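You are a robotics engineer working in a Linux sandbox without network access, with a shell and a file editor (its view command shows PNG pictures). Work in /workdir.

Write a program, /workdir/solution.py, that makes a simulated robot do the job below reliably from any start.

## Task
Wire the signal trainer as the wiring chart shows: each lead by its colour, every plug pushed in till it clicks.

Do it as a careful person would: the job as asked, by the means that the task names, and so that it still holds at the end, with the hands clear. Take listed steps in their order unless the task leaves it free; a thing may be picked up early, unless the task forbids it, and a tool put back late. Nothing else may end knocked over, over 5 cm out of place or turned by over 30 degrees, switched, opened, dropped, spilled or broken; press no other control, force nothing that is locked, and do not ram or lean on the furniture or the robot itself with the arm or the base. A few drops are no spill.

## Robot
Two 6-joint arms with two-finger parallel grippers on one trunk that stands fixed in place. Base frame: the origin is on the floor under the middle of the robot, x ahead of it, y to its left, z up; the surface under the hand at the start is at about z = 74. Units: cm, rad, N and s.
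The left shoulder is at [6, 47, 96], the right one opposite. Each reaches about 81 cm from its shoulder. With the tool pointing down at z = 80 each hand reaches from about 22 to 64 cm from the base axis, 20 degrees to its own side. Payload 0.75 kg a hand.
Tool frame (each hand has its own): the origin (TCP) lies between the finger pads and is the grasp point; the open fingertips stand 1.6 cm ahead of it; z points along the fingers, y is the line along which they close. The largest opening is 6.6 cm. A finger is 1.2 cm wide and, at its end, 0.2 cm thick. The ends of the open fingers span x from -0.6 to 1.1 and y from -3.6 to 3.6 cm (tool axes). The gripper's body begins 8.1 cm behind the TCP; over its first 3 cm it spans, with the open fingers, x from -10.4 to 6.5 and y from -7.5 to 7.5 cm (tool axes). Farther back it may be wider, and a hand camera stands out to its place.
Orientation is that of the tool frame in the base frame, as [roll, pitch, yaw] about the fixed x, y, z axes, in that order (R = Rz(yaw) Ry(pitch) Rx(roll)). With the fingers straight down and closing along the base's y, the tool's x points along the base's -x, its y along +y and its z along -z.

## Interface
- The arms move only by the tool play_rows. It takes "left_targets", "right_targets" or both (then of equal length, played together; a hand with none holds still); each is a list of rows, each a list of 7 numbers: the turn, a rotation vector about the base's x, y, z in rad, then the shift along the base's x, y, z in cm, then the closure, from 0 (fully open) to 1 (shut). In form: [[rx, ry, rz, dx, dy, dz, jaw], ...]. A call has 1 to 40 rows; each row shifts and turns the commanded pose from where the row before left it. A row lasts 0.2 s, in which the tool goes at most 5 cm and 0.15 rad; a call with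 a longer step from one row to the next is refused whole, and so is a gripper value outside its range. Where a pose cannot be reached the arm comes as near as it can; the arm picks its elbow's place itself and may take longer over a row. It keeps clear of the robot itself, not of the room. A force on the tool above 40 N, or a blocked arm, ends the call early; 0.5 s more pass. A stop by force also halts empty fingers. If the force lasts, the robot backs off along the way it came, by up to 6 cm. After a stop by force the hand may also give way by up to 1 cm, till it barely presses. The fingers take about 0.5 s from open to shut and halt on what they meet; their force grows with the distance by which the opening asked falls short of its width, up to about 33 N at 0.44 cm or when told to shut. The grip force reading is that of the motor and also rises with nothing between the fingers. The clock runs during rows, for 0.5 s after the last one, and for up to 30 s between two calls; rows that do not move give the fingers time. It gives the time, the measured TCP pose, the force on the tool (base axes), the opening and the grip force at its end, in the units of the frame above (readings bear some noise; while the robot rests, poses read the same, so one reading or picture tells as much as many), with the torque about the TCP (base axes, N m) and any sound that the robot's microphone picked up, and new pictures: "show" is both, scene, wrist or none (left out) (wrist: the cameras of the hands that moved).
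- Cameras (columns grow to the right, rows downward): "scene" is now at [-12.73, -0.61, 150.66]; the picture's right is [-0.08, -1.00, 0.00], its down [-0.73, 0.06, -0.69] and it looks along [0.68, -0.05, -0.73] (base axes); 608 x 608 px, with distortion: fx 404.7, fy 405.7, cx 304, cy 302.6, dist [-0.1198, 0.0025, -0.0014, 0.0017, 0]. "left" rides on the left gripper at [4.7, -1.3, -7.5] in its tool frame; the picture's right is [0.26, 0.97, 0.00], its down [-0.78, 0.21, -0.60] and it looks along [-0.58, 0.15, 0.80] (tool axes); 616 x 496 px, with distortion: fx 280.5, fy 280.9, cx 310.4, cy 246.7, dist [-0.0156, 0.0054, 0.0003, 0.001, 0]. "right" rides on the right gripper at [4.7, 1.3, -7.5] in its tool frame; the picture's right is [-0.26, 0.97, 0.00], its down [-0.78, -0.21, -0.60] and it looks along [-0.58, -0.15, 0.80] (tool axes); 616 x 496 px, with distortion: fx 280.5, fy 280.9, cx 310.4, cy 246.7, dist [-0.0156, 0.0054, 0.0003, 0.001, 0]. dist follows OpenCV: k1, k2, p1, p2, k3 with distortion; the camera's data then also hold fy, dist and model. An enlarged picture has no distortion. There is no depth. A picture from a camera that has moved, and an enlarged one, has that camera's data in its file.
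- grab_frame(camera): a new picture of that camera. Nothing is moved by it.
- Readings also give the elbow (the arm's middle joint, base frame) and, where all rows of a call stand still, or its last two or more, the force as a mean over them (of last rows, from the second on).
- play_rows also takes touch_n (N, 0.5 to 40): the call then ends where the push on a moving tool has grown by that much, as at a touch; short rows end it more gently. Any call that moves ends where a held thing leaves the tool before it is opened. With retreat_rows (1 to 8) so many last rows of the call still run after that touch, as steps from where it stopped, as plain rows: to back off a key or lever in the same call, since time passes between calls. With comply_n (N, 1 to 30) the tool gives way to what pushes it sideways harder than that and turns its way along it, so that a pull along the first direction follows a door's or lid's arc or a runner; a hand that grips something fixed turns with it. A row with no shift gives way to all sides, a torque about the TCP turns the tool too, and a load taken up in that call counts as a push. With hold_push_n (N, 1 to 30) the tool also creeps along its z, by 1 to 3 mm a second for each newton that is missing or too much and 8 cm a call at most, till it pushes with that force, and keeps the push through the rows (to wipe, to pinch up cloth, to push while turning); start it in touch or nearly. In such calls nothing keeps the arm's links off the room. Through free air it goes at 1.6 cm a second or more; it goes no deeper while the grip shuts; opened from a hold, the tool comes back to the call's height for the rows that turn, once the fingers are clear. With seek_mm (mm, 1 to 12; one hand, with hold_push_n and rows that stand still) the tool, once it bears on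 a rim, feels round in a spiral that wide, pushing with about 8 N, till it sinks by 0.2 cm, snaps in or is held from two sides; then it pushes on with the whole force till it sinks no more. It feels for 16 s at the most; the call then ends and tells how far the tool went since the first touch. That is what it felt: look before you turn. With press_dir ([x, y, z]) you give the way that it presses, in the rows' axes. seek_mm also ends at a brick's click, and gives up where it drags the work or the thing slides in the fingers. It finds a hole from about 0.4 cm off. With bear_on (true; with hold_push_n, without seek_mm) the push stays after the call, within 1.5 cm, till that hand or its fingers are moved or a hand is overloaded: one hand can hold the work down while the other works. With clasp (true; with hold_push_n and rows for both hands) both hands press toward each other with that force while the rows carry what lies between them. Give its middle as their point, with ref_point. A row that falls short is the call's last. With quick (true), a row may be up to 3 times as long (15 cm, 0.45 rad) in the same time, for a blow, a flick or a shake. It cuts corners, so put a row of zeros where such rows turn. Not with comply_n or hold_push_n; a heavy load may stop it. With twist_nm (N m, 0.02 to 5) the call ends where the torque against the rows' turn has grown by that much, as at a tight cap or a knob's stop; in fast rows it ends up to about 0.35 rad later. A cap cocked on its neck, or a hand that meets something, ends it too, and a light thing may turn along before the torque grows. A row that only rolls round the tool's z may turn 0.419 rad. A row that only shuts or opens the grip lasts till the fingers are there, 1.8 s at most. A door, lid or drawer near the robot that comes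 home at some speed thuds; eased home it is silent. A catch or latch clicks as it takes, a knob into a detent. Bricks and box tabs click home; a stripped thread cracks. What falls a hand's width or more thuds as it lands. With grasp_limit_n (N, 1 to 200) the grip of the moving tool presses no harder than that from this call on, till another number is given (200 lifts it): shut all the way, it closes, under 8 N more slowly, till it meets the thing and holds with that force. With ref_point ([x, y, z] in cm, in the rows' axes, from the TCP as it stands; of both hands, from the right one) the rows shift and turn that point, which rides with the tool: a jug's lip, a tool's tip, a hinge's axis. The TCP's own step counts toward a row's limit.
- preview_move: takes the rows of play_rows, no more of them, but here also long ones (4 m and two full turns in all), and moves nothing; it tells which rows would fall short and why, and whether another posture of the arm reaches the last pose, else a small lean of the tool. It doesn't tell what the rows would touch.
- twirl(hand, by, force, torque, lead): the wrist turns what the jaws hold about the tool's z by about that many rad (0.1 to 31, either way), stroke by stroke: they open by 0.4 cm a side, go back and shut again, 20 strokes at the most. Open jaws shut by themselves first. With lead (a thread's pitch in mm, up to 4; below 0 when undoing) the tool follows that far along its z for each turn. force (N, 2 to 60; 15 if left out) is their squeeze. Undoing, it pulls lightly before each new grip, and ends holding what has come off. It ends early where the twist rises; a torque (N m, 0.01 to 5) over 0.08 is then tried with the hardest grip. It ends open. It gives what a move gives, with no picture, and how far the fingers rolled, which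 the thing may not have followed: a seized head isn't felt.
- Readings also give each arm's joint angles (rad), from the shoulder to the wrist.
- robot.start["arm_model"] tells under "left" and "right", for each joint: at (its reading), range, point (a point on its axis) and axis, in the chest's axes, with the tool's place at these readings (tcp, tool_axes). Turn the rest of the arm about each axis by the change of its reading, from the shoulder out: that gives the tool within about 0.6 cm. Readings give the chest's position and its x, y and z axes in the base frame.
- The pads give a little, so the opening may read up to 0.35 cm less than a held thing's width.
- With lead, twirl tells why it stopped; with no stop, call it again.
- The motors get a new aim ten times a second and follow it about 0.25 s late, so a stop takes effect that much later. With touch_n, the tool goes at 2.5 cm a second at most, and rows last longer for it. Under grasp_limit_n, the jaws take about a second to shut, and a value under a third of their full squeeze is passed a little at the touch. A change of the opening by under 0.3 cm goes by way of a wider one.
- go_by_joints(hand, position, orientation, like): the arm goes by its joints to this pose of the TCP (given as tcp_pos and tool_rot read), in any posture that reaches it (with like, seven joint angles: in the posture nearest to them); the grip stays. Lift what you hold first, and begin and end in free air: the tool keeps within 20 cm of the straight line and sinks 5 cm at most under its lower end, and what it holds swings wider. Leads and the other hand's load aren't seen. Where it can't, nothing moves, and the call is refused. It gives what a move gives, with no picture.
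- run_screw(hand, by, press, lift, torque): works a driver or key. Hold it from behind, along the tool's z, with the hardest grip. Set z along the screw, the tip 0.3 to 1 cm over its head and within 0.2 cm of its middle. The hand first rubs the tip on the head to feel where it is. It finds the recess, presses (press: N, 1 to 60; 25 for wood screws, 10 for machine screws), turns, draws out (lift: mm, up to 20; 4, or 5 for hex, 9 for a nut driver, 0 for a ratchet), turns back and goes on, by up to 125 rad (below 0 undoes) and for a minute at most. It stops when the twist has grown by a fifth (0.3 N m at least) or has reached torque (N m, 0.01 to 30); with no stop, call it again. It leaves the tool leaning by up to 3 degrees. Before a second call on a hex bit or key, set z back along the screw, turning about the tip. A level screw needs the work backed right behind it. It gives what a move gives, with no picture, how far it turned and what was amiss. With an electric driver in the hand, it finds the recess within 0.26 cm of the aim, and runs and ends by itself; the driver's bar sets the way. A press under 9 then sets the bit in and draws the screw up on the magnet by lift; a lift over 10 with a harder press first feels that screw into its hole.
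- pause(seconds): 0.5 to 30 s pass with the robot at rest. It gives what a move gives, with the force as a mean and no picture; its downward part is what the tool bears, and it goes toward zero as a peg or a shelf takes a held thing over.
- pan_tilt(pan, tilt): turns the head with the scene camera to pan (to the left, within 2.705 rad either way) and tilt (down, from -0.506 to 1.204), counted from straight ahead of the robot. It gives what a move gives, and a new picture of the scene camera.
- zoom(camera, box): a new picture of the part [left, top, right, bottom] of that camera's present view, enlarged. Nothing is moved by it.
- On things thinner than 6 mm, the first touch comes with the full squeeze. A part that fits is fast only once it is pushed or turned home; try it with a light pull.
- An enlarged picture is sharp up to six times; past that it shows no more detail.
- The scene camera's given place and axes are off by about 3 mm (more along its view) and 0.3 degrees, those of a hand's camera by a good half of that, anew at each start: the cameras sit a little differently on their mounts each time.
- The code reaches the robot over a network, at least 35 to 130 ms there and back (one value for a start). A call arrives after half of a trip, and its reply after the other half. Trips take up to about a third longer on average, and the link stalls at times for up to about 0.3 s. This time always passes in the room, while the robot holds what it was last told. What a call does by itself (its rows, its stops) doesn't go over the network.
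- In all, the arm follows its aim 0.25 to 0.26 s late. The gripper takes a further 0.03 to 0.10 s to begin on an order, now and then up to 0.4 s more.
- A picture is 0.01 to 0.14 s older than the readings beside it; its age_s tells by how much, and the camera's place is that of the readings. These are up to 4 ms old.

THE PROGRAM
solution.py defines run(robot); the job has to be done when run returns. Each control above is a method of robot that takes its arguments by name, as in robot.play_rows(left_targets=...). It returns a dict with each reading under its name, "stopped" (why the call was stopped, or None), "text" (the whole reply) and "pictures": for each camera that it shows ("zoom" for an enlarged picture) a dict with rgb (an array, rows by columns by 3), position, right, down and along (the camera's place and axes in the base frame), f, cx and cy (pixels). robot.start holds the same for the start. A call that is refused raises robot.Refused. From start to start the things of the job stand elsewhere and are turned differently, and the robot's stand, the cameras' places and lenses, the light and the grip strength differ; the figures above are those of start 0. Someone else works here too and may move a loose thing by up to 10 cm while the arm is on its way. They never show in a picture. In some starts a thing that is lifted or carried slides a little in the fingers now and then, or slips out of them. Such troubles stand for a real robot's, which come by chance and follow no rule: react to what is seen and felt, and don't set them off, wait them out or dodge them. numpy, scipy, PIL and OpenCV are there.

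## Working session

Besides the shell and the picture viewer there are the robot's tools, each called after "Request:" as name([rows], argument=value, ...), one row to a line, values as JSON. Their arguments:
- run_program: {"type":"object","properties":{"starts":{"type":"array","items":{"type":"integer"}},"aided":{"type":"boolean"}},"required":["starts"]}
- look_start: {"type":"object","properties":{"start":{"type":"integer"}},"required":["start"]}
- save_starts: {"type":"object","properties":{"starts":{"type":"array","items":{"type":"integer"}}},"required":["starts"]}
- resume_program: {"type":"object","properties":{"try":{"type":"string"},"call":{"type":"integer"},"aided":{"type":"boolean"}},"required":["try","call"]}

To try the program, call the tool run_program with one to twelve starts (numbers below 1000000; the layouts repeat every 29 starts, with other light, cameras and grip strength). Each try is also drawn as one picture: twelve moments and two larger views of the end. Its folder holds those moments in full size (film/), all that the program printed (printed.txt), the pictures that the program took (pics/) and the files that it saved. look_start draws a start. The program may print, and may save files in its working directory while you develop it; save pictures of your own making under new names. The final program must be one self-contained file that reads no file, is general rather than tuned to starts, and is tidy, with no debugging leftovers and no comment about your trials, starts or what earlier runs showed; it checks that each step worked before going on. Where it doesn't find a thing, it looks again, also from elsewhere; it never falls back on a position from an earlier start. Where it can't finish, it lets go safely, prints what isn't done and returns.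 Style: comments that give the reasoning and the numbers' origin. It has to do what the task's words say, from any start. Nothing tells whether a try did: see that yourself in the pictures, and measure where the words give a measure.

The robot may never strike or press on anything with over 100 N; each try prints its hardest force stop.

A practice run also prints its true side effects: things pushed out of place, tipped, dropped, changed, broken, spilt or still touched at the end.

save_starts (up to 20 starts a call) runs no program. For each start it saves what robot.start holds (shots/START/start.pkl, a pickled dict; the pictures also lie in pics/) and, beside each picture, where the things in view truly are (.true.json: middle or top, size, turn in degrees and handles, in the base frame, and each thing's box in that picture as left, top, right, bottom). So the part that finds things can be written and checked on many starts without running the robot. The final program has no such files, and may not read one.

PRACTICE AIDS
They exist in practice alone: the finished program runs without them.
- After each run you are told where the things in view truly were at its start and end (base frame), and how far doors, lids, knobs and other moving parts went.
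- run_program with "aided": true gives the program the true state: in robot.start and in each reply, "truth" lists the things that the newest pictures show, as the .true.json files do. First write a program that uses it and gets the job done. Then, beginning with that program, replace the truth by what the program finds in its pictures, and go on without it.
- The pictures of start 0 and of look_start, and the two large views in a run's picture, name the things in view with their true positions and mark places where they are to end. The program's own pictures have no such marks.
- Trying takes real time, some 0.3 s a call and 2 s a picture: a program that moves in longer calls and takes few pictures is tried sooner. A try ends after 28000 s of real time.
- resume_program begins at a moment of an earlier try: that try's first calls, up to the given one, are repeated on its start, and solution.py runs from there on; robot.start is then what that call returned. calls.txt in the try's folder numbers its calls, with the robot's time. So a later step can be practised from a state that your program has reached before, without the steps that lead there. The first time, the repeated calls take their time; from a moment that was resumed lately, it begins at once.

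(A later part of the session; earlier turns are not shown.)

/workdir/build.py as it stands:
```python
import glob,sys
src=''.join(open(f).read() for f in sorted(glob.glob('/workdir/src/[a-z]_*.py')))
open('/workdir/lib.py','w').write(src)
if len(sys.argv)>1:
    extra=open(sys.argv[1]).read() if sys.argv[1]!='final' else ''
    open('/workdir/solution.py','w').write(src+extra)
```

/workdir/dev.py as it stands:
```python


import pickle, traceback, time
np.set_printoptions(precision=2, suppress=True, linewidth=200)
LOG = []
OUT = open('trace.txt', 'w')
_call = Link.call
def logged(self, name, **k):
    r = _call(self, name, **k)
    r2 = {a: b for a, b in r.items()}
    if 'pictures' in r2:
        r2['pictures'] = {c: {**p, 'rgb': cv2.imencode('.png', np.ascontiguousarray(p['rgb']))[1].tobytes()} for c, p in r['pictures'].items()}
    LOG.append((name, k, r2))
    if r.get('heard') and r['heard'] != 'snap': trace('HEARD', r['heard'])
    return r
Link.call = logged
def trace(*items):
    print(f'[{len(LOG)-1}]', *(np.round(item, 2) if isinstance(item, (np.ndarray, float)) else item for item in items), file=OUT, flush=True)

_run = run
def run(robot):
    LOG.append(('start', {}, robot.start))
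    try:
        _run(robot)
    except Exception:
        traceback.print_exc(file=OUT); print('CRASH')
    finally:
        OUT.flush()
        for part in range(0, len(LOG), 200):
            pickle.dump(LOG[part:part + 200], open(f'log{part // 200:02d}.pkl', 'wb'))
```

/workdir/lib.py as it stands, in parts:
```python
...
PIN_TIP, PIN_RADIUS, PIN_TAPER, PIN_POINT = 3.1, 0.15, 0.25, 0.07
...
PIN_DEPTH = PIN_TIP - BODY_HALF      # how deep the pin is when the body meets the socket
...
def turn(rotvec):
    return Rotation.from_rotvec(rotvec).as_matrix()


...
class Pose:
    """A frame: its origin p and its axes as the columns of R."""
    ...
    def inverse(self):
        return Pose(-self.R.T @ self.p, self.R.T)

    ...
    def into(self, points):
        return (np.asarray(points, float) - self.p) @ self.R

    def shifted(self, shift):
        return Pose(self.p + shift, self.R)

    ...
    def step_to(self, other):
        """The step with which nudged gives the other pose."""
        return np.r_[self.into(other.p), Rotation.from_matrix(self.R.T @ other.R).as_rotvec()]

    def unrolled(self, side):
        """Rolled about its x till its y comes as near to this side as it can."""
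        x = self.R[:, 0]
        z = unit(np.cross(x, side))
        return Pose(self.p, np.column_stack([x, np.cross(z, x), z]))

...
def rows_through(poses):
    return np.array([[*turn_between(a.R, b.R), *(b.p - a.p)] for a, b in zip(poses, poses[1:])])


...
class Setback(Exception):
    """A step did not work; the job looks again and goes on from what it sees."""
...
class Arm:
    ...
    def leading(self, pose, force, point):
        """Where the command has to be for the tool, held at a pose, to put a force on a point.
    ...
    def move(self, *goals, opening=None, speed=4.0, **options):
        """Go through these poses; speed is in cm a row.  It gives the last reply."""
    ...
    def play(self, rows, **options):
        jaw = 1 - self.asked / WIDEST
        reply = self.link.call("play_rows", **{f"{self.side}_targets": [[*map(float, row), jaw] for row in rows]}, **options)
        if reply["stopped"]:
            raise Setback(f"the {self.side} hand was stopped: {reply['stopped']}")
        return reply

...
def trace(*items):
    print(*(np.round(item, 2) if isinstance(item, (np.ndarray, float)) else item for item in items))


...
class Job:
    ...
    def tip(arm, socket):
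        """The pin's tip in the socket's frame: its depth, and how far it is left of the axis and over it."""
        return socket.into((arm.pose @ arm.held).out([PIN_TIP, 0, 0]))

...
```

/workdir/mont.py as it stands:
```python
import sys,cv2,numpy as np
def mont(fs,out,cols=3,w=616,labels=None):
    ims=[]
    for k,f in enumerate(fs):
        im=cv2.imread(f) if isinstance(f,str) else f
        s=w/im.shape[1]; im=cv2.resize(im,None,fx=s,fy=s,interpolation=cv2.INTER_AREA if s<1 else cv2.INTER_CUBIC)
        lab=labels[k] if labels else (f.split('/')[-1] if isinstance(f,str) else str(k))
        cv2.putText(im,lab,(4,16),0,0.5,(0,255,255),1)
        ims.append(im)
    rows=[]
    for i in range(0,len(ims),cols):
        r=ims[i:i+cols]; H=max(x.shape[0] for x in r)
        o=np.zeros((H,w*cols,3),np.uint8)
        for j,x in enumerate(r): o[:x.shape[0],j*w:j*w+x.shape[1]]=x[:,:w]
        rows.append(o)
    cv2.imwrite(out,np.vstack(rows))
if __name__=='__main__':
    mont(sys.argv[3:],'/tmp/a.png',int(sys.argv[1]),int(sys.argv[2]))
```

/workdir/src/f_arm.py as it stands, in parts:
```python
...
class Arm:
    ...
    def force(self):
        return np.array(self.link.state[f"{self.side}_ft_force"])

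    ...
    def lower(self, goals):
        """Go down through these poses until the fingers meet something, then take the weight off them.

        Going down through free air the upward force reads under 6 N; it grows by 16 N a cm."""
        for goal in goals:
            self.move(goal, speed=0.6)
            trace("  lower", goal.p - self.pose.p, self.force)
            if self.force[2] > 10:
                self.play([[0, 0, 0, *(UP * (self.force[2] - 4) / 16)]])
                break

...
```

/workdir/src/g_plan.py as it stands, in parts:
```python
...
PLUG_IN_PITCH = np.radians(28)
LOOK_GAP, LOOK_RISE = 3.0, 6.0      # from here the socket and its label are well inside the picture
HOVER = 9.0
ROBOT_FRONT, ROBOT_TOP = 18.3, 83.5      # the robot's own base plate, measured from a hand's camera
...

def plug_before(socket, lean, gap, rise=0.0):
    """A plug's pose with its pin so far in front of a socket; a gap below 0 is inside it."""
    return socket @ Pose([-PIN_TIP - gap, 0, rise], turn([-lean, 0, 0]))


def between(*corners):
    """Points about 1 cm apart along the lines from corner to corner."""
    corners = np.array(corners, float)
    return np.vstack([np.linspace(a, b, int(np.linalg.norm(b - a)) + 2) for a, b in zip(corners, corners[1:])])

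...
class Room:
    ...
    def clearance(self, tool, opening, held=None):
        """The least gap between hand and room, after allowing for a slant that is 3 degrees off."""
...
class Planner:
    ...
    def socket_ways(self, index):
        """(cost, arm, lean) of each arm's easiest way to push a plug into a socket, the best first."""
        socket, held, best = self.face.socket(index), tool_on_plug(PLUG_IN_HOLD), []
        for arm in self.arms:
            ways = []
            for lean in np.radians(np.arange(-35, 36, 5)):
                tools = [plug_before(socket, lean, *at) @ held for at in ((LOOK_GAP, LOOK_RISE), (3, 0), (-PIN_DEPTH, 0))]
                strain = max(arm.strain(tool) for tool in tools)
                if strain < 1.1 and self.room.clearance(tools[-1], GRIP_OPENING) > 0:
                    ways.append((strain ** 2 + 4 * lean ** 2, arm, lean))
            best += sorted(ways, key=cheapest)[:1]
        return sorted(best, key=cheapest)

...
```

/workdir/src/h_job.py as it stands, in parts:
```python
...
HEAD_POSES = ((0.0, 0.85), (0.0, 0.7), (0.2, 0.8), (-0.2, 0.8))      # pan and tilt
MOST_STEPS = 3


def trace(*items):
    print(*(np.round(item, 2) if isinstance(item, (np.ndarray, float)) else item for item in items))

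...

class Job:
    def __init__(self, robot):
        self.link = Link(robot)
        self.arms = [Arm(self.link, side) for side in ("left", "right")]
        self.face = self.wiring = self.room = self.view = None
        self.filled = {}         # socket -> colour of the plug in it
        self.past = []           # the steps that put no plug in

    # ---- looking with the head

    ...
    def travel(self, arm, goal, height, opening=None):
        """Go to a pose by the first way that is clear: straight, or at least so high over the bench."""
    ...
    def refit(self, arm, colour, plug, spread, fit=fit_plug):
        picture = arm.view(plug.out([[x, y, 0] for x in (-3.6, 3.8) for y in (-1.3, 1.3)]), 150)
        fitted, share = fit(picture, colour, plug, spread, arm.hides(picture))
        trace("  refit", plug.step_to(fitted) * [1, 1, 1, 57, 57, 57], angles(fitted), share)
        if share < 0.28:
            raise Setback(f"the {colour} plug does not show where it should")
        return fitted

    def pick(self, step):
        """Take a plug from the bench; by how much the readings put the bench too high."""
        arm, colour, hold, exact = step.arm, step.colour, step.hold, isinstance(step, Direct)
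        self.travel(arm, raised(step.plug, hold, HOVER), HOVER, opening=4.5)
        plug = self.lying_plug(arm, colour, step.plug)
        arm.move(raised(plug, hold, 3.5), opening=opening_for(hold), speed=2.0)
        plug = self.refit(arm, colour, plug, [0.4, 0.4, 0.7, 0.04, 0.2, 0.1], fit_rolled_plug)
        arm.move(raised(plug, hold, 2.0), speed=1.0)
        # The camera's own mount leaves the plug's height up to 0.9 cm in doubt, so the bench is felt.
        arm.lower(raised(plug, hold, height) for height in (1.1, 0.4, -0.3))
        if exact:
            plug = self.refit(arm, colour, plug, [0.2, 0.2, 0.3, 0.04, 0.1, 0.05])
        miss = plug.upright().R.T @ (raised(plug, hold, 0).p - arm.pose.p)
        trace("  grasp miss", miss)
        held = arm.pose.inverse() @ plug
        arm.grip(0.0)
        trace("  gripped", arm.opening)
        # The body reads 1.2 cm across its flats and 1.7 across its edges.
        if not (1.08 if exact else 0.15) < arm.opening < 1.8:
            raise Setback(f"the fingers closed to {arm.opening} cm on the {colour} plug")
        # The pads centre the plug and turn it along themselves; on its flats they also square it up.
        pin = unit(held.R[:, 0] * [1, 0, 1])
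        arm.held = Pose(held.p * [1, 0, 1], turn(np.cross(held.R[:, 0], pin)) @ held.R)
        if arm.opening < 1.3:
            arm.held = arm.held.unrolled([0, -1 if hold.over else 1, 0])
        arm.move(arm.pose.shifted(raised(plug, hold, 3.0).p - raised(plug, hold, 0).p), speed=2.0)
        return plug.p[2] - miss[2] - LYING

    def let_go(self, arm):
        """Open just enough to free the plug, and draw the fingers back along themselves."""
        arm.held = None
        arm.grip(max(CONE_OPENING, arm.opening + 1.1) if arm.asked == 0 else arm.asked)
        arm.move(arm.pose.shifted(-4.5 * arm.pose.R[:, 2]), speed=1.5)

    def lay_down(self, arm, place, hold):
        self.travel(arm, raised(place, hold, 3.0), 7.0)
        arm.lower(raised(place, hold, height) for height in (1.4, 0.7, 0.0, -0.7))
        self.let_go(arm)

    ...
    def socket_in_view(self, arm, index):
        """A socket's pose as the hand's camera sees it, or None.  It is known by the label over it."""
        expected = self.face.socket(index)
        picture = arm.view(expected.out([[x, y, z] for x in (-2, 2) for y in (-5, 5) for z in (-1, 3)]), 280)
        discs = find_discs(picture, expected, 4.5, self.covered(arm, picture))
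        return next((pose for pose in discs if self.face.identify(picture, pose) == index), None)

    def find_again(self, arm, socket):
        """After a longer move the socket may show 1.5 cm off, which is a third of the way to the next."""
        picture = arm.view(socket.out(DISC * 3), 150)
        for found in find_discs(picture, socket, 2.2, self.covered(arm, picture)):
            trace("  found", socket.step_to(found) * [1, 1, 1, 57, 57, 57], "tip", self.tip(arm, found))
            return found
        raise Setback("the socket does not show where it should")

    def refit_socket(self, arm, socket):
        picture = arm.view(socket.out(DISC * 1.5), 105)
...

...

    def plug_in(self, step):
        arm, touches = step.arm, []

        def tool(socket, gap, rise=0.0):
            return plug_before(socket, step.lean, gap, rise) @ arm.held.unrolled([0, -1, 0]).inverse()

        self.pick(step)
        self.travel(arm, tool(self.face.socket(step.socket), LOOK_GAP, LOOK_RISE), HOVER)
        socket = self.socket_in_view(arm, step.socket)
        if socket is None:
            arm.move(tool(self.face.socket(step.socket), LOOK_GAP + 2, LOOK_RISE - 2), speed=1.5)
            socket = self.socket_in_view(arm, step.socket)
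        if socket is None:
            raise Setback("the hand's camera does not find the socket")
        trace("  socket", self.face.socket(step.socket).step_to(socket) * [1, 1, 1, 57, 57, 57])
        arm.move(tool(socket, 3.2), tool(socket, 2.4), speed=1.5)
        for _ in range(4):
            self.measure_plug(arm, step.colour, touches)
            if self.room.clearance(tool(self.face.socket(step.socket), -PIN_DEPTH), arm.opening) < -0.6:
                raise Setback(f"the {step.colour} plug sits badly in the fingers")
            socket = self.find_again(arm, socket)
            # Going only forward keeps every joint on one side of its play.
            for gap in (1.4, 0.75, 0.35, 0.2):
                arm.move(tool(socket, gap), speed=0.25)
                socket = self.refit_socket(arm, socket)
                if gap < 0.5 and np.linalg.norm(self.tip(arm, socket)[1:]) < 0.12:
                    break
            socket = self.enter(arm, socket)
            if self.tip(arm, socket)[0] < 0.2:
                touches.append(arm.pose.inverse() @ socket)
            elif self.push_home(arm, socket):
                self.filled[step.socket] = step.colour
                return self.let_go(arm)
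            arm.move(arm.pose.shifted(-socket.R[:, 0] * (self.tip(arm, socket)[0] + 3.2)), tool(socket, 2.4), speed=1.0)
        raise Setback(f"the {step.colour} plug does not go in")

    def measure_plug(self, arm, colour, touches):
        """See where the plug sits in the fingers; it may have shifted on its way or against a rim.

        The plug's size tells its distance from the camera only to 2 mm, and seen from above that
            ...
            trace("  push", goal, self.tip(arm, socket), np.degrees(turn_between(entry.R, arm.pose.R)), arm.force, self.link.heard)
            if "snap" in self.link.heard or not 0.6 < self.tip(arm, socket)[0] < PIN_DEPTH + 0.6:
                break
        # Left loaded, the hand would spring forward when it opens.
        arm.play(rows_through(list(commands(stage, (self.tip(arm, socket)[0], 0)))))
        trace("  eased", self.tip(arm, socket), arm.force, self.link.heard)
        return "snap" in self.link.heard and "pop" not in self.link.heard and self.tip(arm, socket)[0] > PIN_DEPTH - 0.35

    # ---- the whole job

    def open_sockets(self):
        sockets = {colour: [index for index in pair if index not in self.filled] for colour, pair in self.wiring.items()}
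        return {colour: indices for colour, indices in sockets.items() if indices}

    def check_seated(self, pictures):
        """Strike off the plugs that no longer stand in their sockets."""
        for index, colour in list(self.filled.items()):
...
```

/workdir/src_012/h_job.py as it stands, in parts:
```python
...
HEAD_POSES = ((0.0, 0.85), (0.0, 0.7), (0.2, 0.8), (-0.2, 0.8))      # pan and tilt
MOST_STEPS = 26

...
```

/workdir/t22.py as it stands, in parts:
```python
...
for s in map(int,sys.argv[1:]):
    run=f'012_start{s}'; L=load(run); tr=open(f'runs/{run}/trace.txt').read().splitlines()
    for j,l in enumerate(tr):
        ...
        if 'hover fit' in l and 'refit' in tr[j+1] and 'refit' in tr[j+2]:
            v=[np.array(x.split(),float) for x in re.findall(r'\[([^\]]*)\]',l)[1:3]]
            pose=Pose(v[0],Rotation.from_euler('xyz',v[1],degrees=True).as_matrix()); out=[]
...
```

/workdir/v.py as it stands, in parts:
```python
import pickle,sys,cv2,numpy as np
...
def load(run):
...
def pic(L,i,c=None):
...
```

```bash
cd /workdir; cat > t24.py <<'EOF'
from v import *
import re,sys,glob
run=sys.argv[1]
for d in sorted(glob.glob(f'runs/{run}_start*')):
    L=load(d[5:]); rows=[]; head=''
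    def flush():
        global rows
        if rows:
            a=np.array(rows); print(d[9:],head,'n',len(a),'x',round(a[:,0].mean(),2),'y',round(a[:,1].mean(),2),'z',round(a[:,2].mean(),2),'tilt',a[:,3].mean().round(1),'ang',a[-1,4:],out)
        rows=[]
    out=''
    for line in open(d+'/trace.txt'):
        i=int(line[1:line.index(']')]) if line.startswith('[') else None
        if 'PLAN' in line:
            flush(); w=line.split(); colour=w[3]; head=f"{colour} {'left' if 'left' in line else 'right'} s{w[-2]}"; first=True
        if 'farther' in line: flush(); first=False
        if ' enter ' in line: out=line[line.index('enter'):].strip()[:26]
        if ' disc ' in line and first:
            m=re.findall(r'\[([^\]]*)\]',line); tip=np.array(m[2].split(),float); ang=np.array(m[3].split(),float)
            T=[t for t in L[i][2].get('truth',[]) if t['name']==colour+' plug' and t['centre'][2]>76.3 and t['centre'][0]<52.2 and t['centre'][0]>49]
            if len(T)==1:
                c=np.array(T[0]['centre']); rows.append([c[0]-51.08-tip[0],c[1]-tip[1],c[2]-77.6-tip[2],T[0]['tilt'],*ang])
    flush()
EOF
python3 t24.py 013
```

```text
start0 green right s10 n 4 x 0.08 y -31.06 z 0.07 tilt 88.8 ang [-12.2   0.   -0.3] enter [0.31 0.07 0.  ] [-1
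start0 black right s9 n 4 x 0.02 y -24.84 z 0.26 tilt 86.0 ang [-9.7  0.4 -0. ] enter [ 0.33 -0.01 -0.11] 
start1 blue left s1 n 5 x 0.11 y 21.93 z -0.05 tilt 90.8 ang [10.8 -0.   0.3] enter [ 0.34 -0.12  0.02] 
start1 blue right s5 n 4 x 0.05 y 0.37 z -0.0 tilt 89.0 ang [21.9  0.2  0.1] enter [0.35 0.   0.07] [-1
start1 black right s9 n 4 x 0.1 y -19.83 z 0.05 tilt 88.2 ang [-3.7  0.3 -0.4] enter [ 0.34 -0.01  0.06] 
start16 blue right s5 n 4 x 0.1 y -9.74 z -0.03 tilt 90.0 ang [ 6.3  0.3 -0.4] enter [ 0.08  0.13 -0.04] 
start16 blue left s1 n 4 x 0.08 y 11.89 z -0.14 tilt 89.2 ang [-0.5  0.2  0.4] enter [ 0.02 -0.18 -0.01] 
start2 green right s10 n 4 x 0.08 y -26.09 z 0.02 tilt 88.5 ang [-7.4 -0.2 -0.1] enter [ 0.4  -0.05  0.05] 
start2 green left s6 n 4 x 0.12 y -4.53 z -0.06 tilt 90.0 ang [-4.5  0.9  0.6] enter [ 0.   -0.11 -0.06] 
start2 blue right s5 n 5 x 0.12 y 0.29 z -0.04 tilt 90.0 ang [22.5  0.5  0.1] enter [0.13 0.06 0.  ] [-1
start3 blue left s1 n 4 x 0.06 y 21.92 z -0.11 tilt 90.2 ang [10.3 -0.1  0.7] enter [ 0.15 -0.02 -0.03] 
start3 blue right s5 n 4 x 0.11 y 0.29 z -0.03 tilt 90.8 ang [23.6  0.4 -0.5] enter [ 0.13  0.13 -0.1 ] 
start4 black right s9 n 5 x 0.08 y -14.86 z 0.01 tilt 88.4 ang [-3.9  0.3 -0.1] enter [ 0.03 -0.11 -0.3 ] 
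start4 blue left s5 n 5 x 0.07 y 5.3 z -0.09 tilt 90.2 ang [-14.    0.1   0.1] enter [ 0.24 -0.02  0.1 ] 
start5 yellow left s2 n 5 x 0.08 y 15.74 z -0.1 tilt 90.2 ang [5.1 0.2 0.4] enter [ 0.06 -0.02 -0.09] 
start5 blue right s5 n 4 x 0.07 y 0.36 z -0.06 tilt 90.2 ang [ 3.5  0.8 -0.4] enter [ 0.04  0.16 -0.1 ] 
start5 blue left s1 n 4 x 0.07 y 21.88 z -0.1 tilt 90.2 ang [9.3 0.3 0.7] enter [ 0.09 -0.02 -0.09] 
start6 black right s9 n 4 x 0.06 y -19.86 z -0.04 tilt 89.0 ang [-5.   0.7 -0.1] enter [ 0.02  0.16 -0.28] 
start6 green left s6 n 4 x 0.09 y -4.51 z 0.02 tilt 89.2 ang [-27.    0.6   0.6] enter [ 0.13 -0.15 -0.05] 
start6 green right s10 n 4 x 0.06 y -26.12 z 0.03 tilt 89.0 ang [-6.5  0.1 -0.2] enter [ 0.15  0.04 -0.05] 
start7 blue right s5 n 5 x 0.03 y 0.31 z -0.07 tilt 90.0 ang [23.5  0.2  0.1] enter [ 0.03  0.09 -0.15] 
start7 blue left s1 n 5 x 0.07 y 21.91 z -0.06 tilt 89.8 ang [10.3  0.3  0.3] enter [ 0.34 -0.02  0.08] 
start7 green right s10 n 4 x 0.06 y -26.15 z -0.05 tilt 89.5 ang [-6.6 -0.  -0.2] enter [0.31 0.12 0.06] [-1
start8 blue left s1 n 4 x 0.09 y 26.96 z -0.05 tilt 90.2 ang [ 8.2 -0.1  0.1] enter [ 0.46 -0.04  0.05] 
start8 blue right s5 n 4 x 0.05 y 5.36 z -0.11 tilt 90.0 ang [13.3  0.2  0.1] enter [-0.05  0.25 -0.12] 
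```

```bash
cd /workdir; sed -n '/^\[75\]/,/^\[101\]/p' runs/013_start3/trace.txt | cut -c1-170;  sed -n '/^\[44\] PLAN/,$p' runs/013_start8/trace.txt | cut -c1-170 | grep -v disc; python3 - <<'EOF'
from v import *
for run,rng in (('013_start3',range(84,92)),('013_start8',range(120,134))):
    L=load(run); print([(i,L[i][0]) for i in rng if L[i][2].get('pictures')])
EOF
```

```text
[75]   seated 1 blue 999999999999991000
[75] PLUGS red:0.90(34 21 90),0.89(37 -22 -90),0.34(36 -1 -100) blue:0.90(43 -14 -70),0.37(42 -8 110) yellow:0.90(22 31 90),0.86(25 -12 -90),0.47(52 -49 10) green:0.89(50
[75] PLAN Direct blue [ 43.38 -14.25  74.65] -70.0 right [ 1.    0.49 -0.17  0.  ] cost 1.28 -2.72 5 -0.35
[75]   travel right [ 41.49 -14.18  84.57] [-5.27]
[77]   hover fit 0.9 [ 43.82 -14.79  74.16] [  0.1  -1.9 -76.4] 1.0
[79]   refit [-0.04 -0.02  0.48 -0.09  2.61 -0.09] [ -0.    0.7 -76.5] 0.9
[81]   lower [0.05 0.21 0.06] [-0.2  1.2  3.9]
[82]   lower [-0.2  -0.11 -0.08] [-4.5 -4.7  4.3]
[83]   lower [-0.05  0.   -0.37] [-5.4 -5.3  8.2]
[84]   refit [ 0.01  0.08  0.05  1.12 -1.   -0.34] [  1.1  -0.3 -76.9] 0.73
[84]   grasp miss [-0.02 -0.02 -0.04]
[85]   gripped 1.17
[86]   travel right [46.6  -0.54 84.64] [-3.42]
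[90] SETBACK the hand's camera does not find the socket
[90]   travel right [ 42.47 -13.83  78.66] [-4.53]
[92]   lower [-0.04  0.2   0.25] [-7.5 -8.8  4. ]
[93]   lower [ 0.   -0.03 -0.05] [-6.1 -8.9  3.7]
[94]   lower [-0.03  0.   -0.05] [-6.2 -7.4  4.4]
[95]   lower [-0.09 -0.1  -0.7 ] [ -9.5 -10.7  14.4]
[98]   travel right [ 30. -42. 100.] [-3.99]
[101]   seated 1 blue 999999999999990000
[44] PLAN Direct blue [48.5  -9.25 74.65] -70.0 right [ 1.    0.49 -0.35  0.  ] cost 3.94 -3.06 5 -0.52
[44]   travel right [44.95 -9.79 84.33] [-3.27]
[46]   hover fit 0.85 [47.45 -9.68 73.31] [ -0.   -1.3 -76.2] 1.0
[48]   refit [0.24 0.11 0.19 0.36 3.4  1.06] [  0.4   2.1 -75.2] 0.95
[50]   lower [-0.05  0.05 -0.19] [ -9.  -12.3   3.4]
[51]   lower [-0.   -0.15 -0.28] [-10.6 -13.5   7.3]
[52]   lower [ 0.09 -0.14 -0.9 ] [-12.4 -11.3  17.9]
[54]   refit [ 0.01  0.14  0.03  2.25 -0.83 -0.32] [  2.6   1.3 -75.5] 0.79
[54]   grasp miss [ 0.18  0.14 -0.57]
[55]   gripped 1.43
[56]   travel right [47.87  4.01 85.24] [-2.41]
[58]   socket [-0.43 -0.69 -1.38 -0.    3.44 -3.66]
[60]   refit [ 0.13  0.08 -0.19  0.26  0.55 -0.19] [14.2  3.1 -3.1] 0.34
[61]   found [ 0.32 -0.22  0.15  0.01  0.18 -0.44] tip [-2.57  0.92  1.  ]
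[68]   enter [-0.05  0.25 -0.12] [-13.6 -14.5   3.4]
[71]   refit [-0.01 -0.01  0.02  0.14 -0.7  -0.12] [12.3  3.4 -4.1] 0.37
[71]   farther 0.06
[72]   found [ 0.13 -0.19 -0.16  0.   -0.15 -0.26] tip [-2.64 -0.05 -0.43]
[79]   enter [ 0.04  0.21 -0.08] [-17.5 -17.1   6.1]
[82]   refit [ 0.06 -0.02  0.09  0.04 -2.68 -0.54] [12.7  1.2 -4.4] 0.34
[82]   farther -0.5
[83]   found [ 0.13 -0.25 -0.17 -0.01 -0.15 -0.3 ] tip [-2.6  -0.36  0.29]
[90]   enter [-0.06  0.42 -0.24] [-14.1 -13.1   2.8]
[93]   refit [ 0.06  0.15 -0.29  0.09 -1.8  -0.56] [12.9  2.4 -4.6] 0.36
[93]   farther 0.03
[94]   found [ 0.12 -0.21 -0.17 -0.01 -0.11 -0.33] tip [-2.37  0.03 -0.38]
[103]   enter [ 0.    0.31 -0.13] [-3.  -2.9  4.6]
[105] SETBACK the blue plug does not go in
[105]   travel right [46.87 -9.09 78.69] [-2.06]
[107]   lower [-0.07  0.06 -0.07] [2.5 2.7 2.6]
[108]   lower [0.23 0.23 0.19] [ -7.7 -10.    4.9]
[109]   lower [-0.06 -0.26  0.06] [ -9.5 -13.5   5.1]
[110]   lower [ 0.09 -0.19 -0.59] [-9.  -8.9  8.6]
[112]   travel right [ 30. -42. 100.] [-1.52]
[115]   seated 1 blue 999999999999990000
[115] PLUGS red:0.94(38 -12 -90),0.93(38 32 90),0.33(38 -4 100) blue:0.90(50 -9 -60),0.44(43 16 -90) yellow:0.92(31 -21 -90),0.85(28 22 100),0.46(54 -45 10) green:0.95(44
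[115] PLAN Direct blue [49.62 -8.62 74.65] -60.0 right [ 1.    0.49 -0.35 -0.6 ] cost 3.97 -1.53 5 -0.52
[115]   travel right [45.92 -9.25 84.33] [-3.9]
[117]   hover fit 0.88 [48.64 -9.18 73.31] [  0.1  -0.7 -69.8] 1.0
[119]   refit [0.06 0.02 0.12 0.26 2.63 0.85] [  0.4   2.  -69. ] 0.94
[121]   lower [ 0.05  0.07 -0.3 ] [ -8.8 -12.3   4.6]
[122]   lower [-0.1  -0.2  -0.29] [-9.  -8.6  7.7]
[123]   lower [ 0.03 -0.17 -0.94] [-17.5 -17.7  18.4]
[125]   refit [ 0.04  0.14  0.06  0.91 -0.24 -0.17] [  1.3   1.7 -69.1] 0.77
[125]   grasp miss [ 0.24  0.03 -0.59]
[126]   gripped 1.4
[127]   travel right [47.21  4.02 85.22] [-1.78]
[129]   socket [-0.62 -0.53 -1.5  -0.    3.65 -3.49]
[131]   refit [ 0.18  0.06 -0.16  0.18 -0.18 -0.64] [11.4  3.3 -4. ] 0.37
[132] SETBACK the socket does not show where it should
[132]   travel right [47.7  -8.23 78.69] [-1.46]
[134]   lower [ 0.02 -0.12 -0.19] [-4.6 -5.3  4.5]
[135]   lower [ 0.11 -0.06 -0.04] [ -9.8 -12.    3.7]
[136]   lower [-0.1  -0.02  0.18] [ -9.4 -11.7   3.8]
[137]   lower [-0.04  0.04 -0.42] [ -9.8 -13.5   8. ]
[139]   travel right [ 30. -42. 100.] [-2.12]
[140] OPEN {'red': [np.int64(0), np.int64(4)], 'blue': [np.int64(5)], 'yellow': [np.int64(2), np.int64(3)], 'green': [np.int64(6), np.int64(10)], 'black': [np.int64(8), n
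[(84, 'zoom'), (88, 'zoom'), (90, 'zoom')]
[(125, 'zoom'), (129, 'zoom'), (131, 'zoom'), (132, 'zoom')]
```

```bash
cd /workdir; python3 - <<'EOF'
from v import *
A=load('013_start3'); B=load('013_start8')
ims=[pic(A,88),pic(A,90),pic(B,129),pic(B,131),pic(B,132),pic(B,69)]
mont([np.ascontiguousarray(p['rgb'][...,::-1]) for p in ims],'/tmp/a.png',3,520,['3:88','3:90','8:129','8:131','8:132','8:69'])
EOF
```

```text
(no output)
```

View /tmp/a.png

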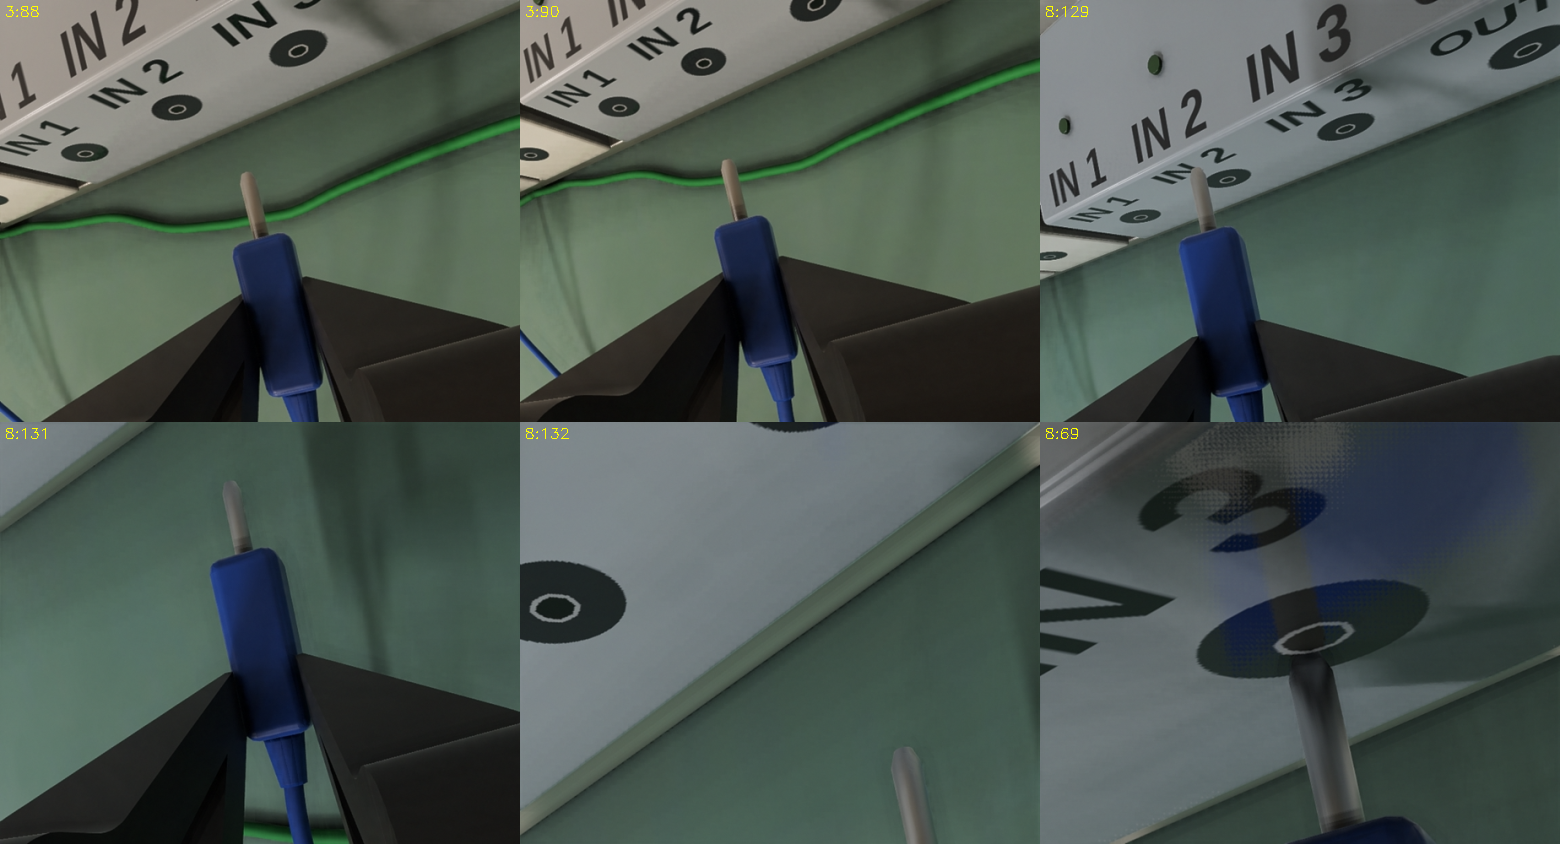

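```bash
cd /workdir; python3 - <<'EOF'
import re
p='src/g_plan.py'; s=open(p).read()
s=s.replace('''LOOK_GAP, LOOK_RISE = 3.0, 6.0      # from here the socket and its label are well inside the picture
''','''# Places of the pin's tip (before the socket, outward from it, over it) from which the hand's camera
# sees the socket and its label beside the pin.  The camera is rolled, and sees farther inward.
LOOKOUTS = ((2.7, 1.5, 6.0), (1.2, 2.6, 6.0), (4.2, 2.0, 6.0))
''')
s=s.replace('''def plug_before(socket, lean, gap, rise=0.0):
    """A plug's pose with its pin so far in front of a socket; a gap below 0 is inside it."""
    return socket @ Pose([-PIN_TIP - gap, 0, rise], turn([-lean, 0, 0]))
''','''def plug_before(socket, lean, gap, rise=0.0):
    """A plug's pose with its pin so far in front of a socket; a gap below 0 is inside it."""
    return socket @ Pose([-PIN_TIP - gap, 0, rise], turn([-lean, 0, 0]))


def plug_looking(socket, lean, arm, lookout):
    gap, aside, rise = lookout
    return plug_before(socket, lean, gap) @ Pose([0, aside * arm.outward, rise], np.eye(3))
''')
s=s.replace('''                tools = [plug_before(socket, lean, *at) @ held for at in ((LOOK_GAP, LOOK_RISE), (3, 0), (-PIN_DEPTH, 0))]
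''','''                tools = [plug @ held for plug in (plug_looking(socket, lean, arm, LOOKOUTS[0]),
                                                  plug_before(socket, lean, 3), plug_before(socket, lean, -PIN_DEPTH))]
''')
open(p,'w').write(s)

p='src/h_job.py'; s=open(p).read()
a=s.index('    def plug_in(self, step):'); b=s.index('    # ---- the whole job')
s=s[:a]+'''    def plug_in(self, step):
        arm, expected = step.arm, self.face.socket(step.socket)

        def tool(plug):
            return plug @ arm.held.unrolled([0, -1, 0]).inverse()

        self.pick(step)
        for lookout in LOOKOUTS:
            self.travel(arm, tool(plug_looking(expected, step.lean, arm, lookout)), HOVER)
            socket = self.socket_in_view(arm, step.socket)
            if socket is not None:
                break
        else:
            raise Setback("the hand's camera does not find the socket")
        trace("  socket", expected.step_to(socket) * [1, 1, 1, 57, 57, 57])
        for aim in FEEL_FROM:
            arm.move(*(tool(plug_before(socket, step.lean, *at)) for at in ((3.2, 2.0), (2.2, 1.4))), speed=1.5)
            self.measure_plug(arm, step.colour)
            if self.room.clearance(tool(plug_before(expected, step.lean, -PIN_DEPTH)), arm.opening) < -0.6:
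                raise Setback(f"the {step.colour} plug sits badly in the fingers")
            socket = self.find_again(arm, socket)
            # Going only forward and down keeps every joint on one side of its play.
            for gap, rise in ((1.4, 0.5), (0.8, 0.2), (0.4, 0.05)):
                arm.move(tool(plug_before(socket, step.lean, gap, aim + rise)), speed=0.25)
                socket = self.refit_socket(arm, socket)
            arm.move(tool(plug_before(socket, step.lean, 0.15, aim)), speed=0.15)
            if Insertion(arm, socket).run(aim):
                self.filled[step.socket] = step.colour
                return self.let_go(arm)
            trace("  missed", self.tip(arm, self.refit_socket(arm, socket)))
            arm.move(arm.pose.shifted(-socket.R[:, 0] * (self.tip(arm, socket)[0] + 2)), speed=1.0)
        raise Setback(f"the {step.colour} plug does not go in")

    def measure_plug(self, arm, colour):
        """See where the plug sits in the fingers; it may have shifted on its way or against a rim."""
        roll = 0.03 if arm.opening < 1.3 else 0.25
        arm.held = arm.pose.inverse() @ self.refit(arm, colour, arm.pose @ arm.held, [0.4, 0.15, 0.3, roll, 0.12, 0.03])

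'''+s[b:]
s=s.replace('''class Job:
''','''class Insertion:
    """The last millimetres, with the pin's tip in touch.  They go by the arm's readings alone."""

    def __init__(self, arm, socket):
        self.arm, self.socket, self.origin = arm, socket, arm.pose
        self.start = self.tip
        self.asked = np.r_[self.start, 0]      # the tip's place and the push that the command stands for

    @property
    def tip(self):
        return self.socket.into((self.arm.pose @ self.arm.held).out([PIN_TIP, 0, 0]))

    def ask(self, place, push):
        """Lead the command to where the tip, if held at this place, pushes so hard; 1.3 N a row."""
        poses, goal = [], np.r_[place, push]
        for *at, force in np.linspace(self.asked, goal, int(abs(push - self.asked[3]) / 1.3) + 2):
            pose = self.origin.shifted(self.socket.R @ (at - self.start))
            poses.append(self.arm.leading(pose, force * self.socket.R[:, 0], self.socket.out(at)))
        self.asked = goal
        self.arm.play(rows_through(poses))
        trace("  ask", goal, self.tip, self.arm.force, self.arm.link.heard)

    def feel(self, aim):
        """Draw the tip down the socket under a light push; whether it dropped into the hole."""
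        self.ask([-0.05, 0, aim], 0.5)
        for height in aim - np.arange(0, 0.65, 0.08):
            self.ask([-0.05, 0, height], 4)
            if self.tip[0] > 0.17:
                return True
        return False

    def push_home(self):
        """The pin slides freely for 9 mm; then its catch takes 8 to 12 N."""
        across = self.tip[1:]
        for depth, push in ((0.6, 3), (0.9, 3), (1.2, 8), (1.25, 12), (1.3, 15), (1.3, 18)):
            self.ask([depth, *across], push)
            if "snap" in self.arm.link.heard or not depth - 0.6 < self.tip[0] < PIN_DEPTH + 0.6:
                break

    def run(self, aim):
        """Whether the plug snapped in."""
        self.arm.link.heard = ""
        if self.feel(aim):
            self.push_home()
        # Left loaded, the hand would spring forward when it opens.
        self.ask([self.tip[0], *self.asked[1:3]], 0)
        heard = self.arm.link.heard
        return "snap" in heard and "pop" not in heard and self.tip[0] > PIN_DEPTH - 0.35


class Job:
''')
s=s.replace('''MOST_STEPS = 3
''','''MOST_STEPS = 3
# The hand's camera looks down on the pin, so it tells the tip's height only to 1.5 mm, against
# 0.3 mm sideways.  The tip is therefore set down this much too high, and feels its way down.
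FEEL_FROM = (0.17, 0.35, 0.25)
''')
open(p,'w').write(s)
EOF
python3 build.py dev.py; python3 undef.py
```

```text
undefined {}
unused []
long lines [(1076, 132), (1080, 162), (1081, 139), (1350, 136), (1431, 210), (1432, 132)]
```

```bash
cd /workdir; python3 - <<'EOF'
p='src/h_job.py'; s=open(p).read()
s=s.replace("for height in (1.1, 0.4, -0.3))","for height in np.arange(1.1, -0.6, -0.4))")
s=s.replace("for height in (1.4, 0.7, 0.0, -0.7))","for height in np.arange(1.3, -0.8, -0.4))")
s=s.replace("MOST_STEPS = 3","MOST_STEPS = 2")
open(p,'w').write(s)
p='src/f_arm.py'; s=open(p).read()
s=s.replace("if self.force[2] > 10:","if self.force[2] > 9.5:")
open(p,'w').write(s)
EOF
python3 build.py dev.py
```

```text
(no output)
```

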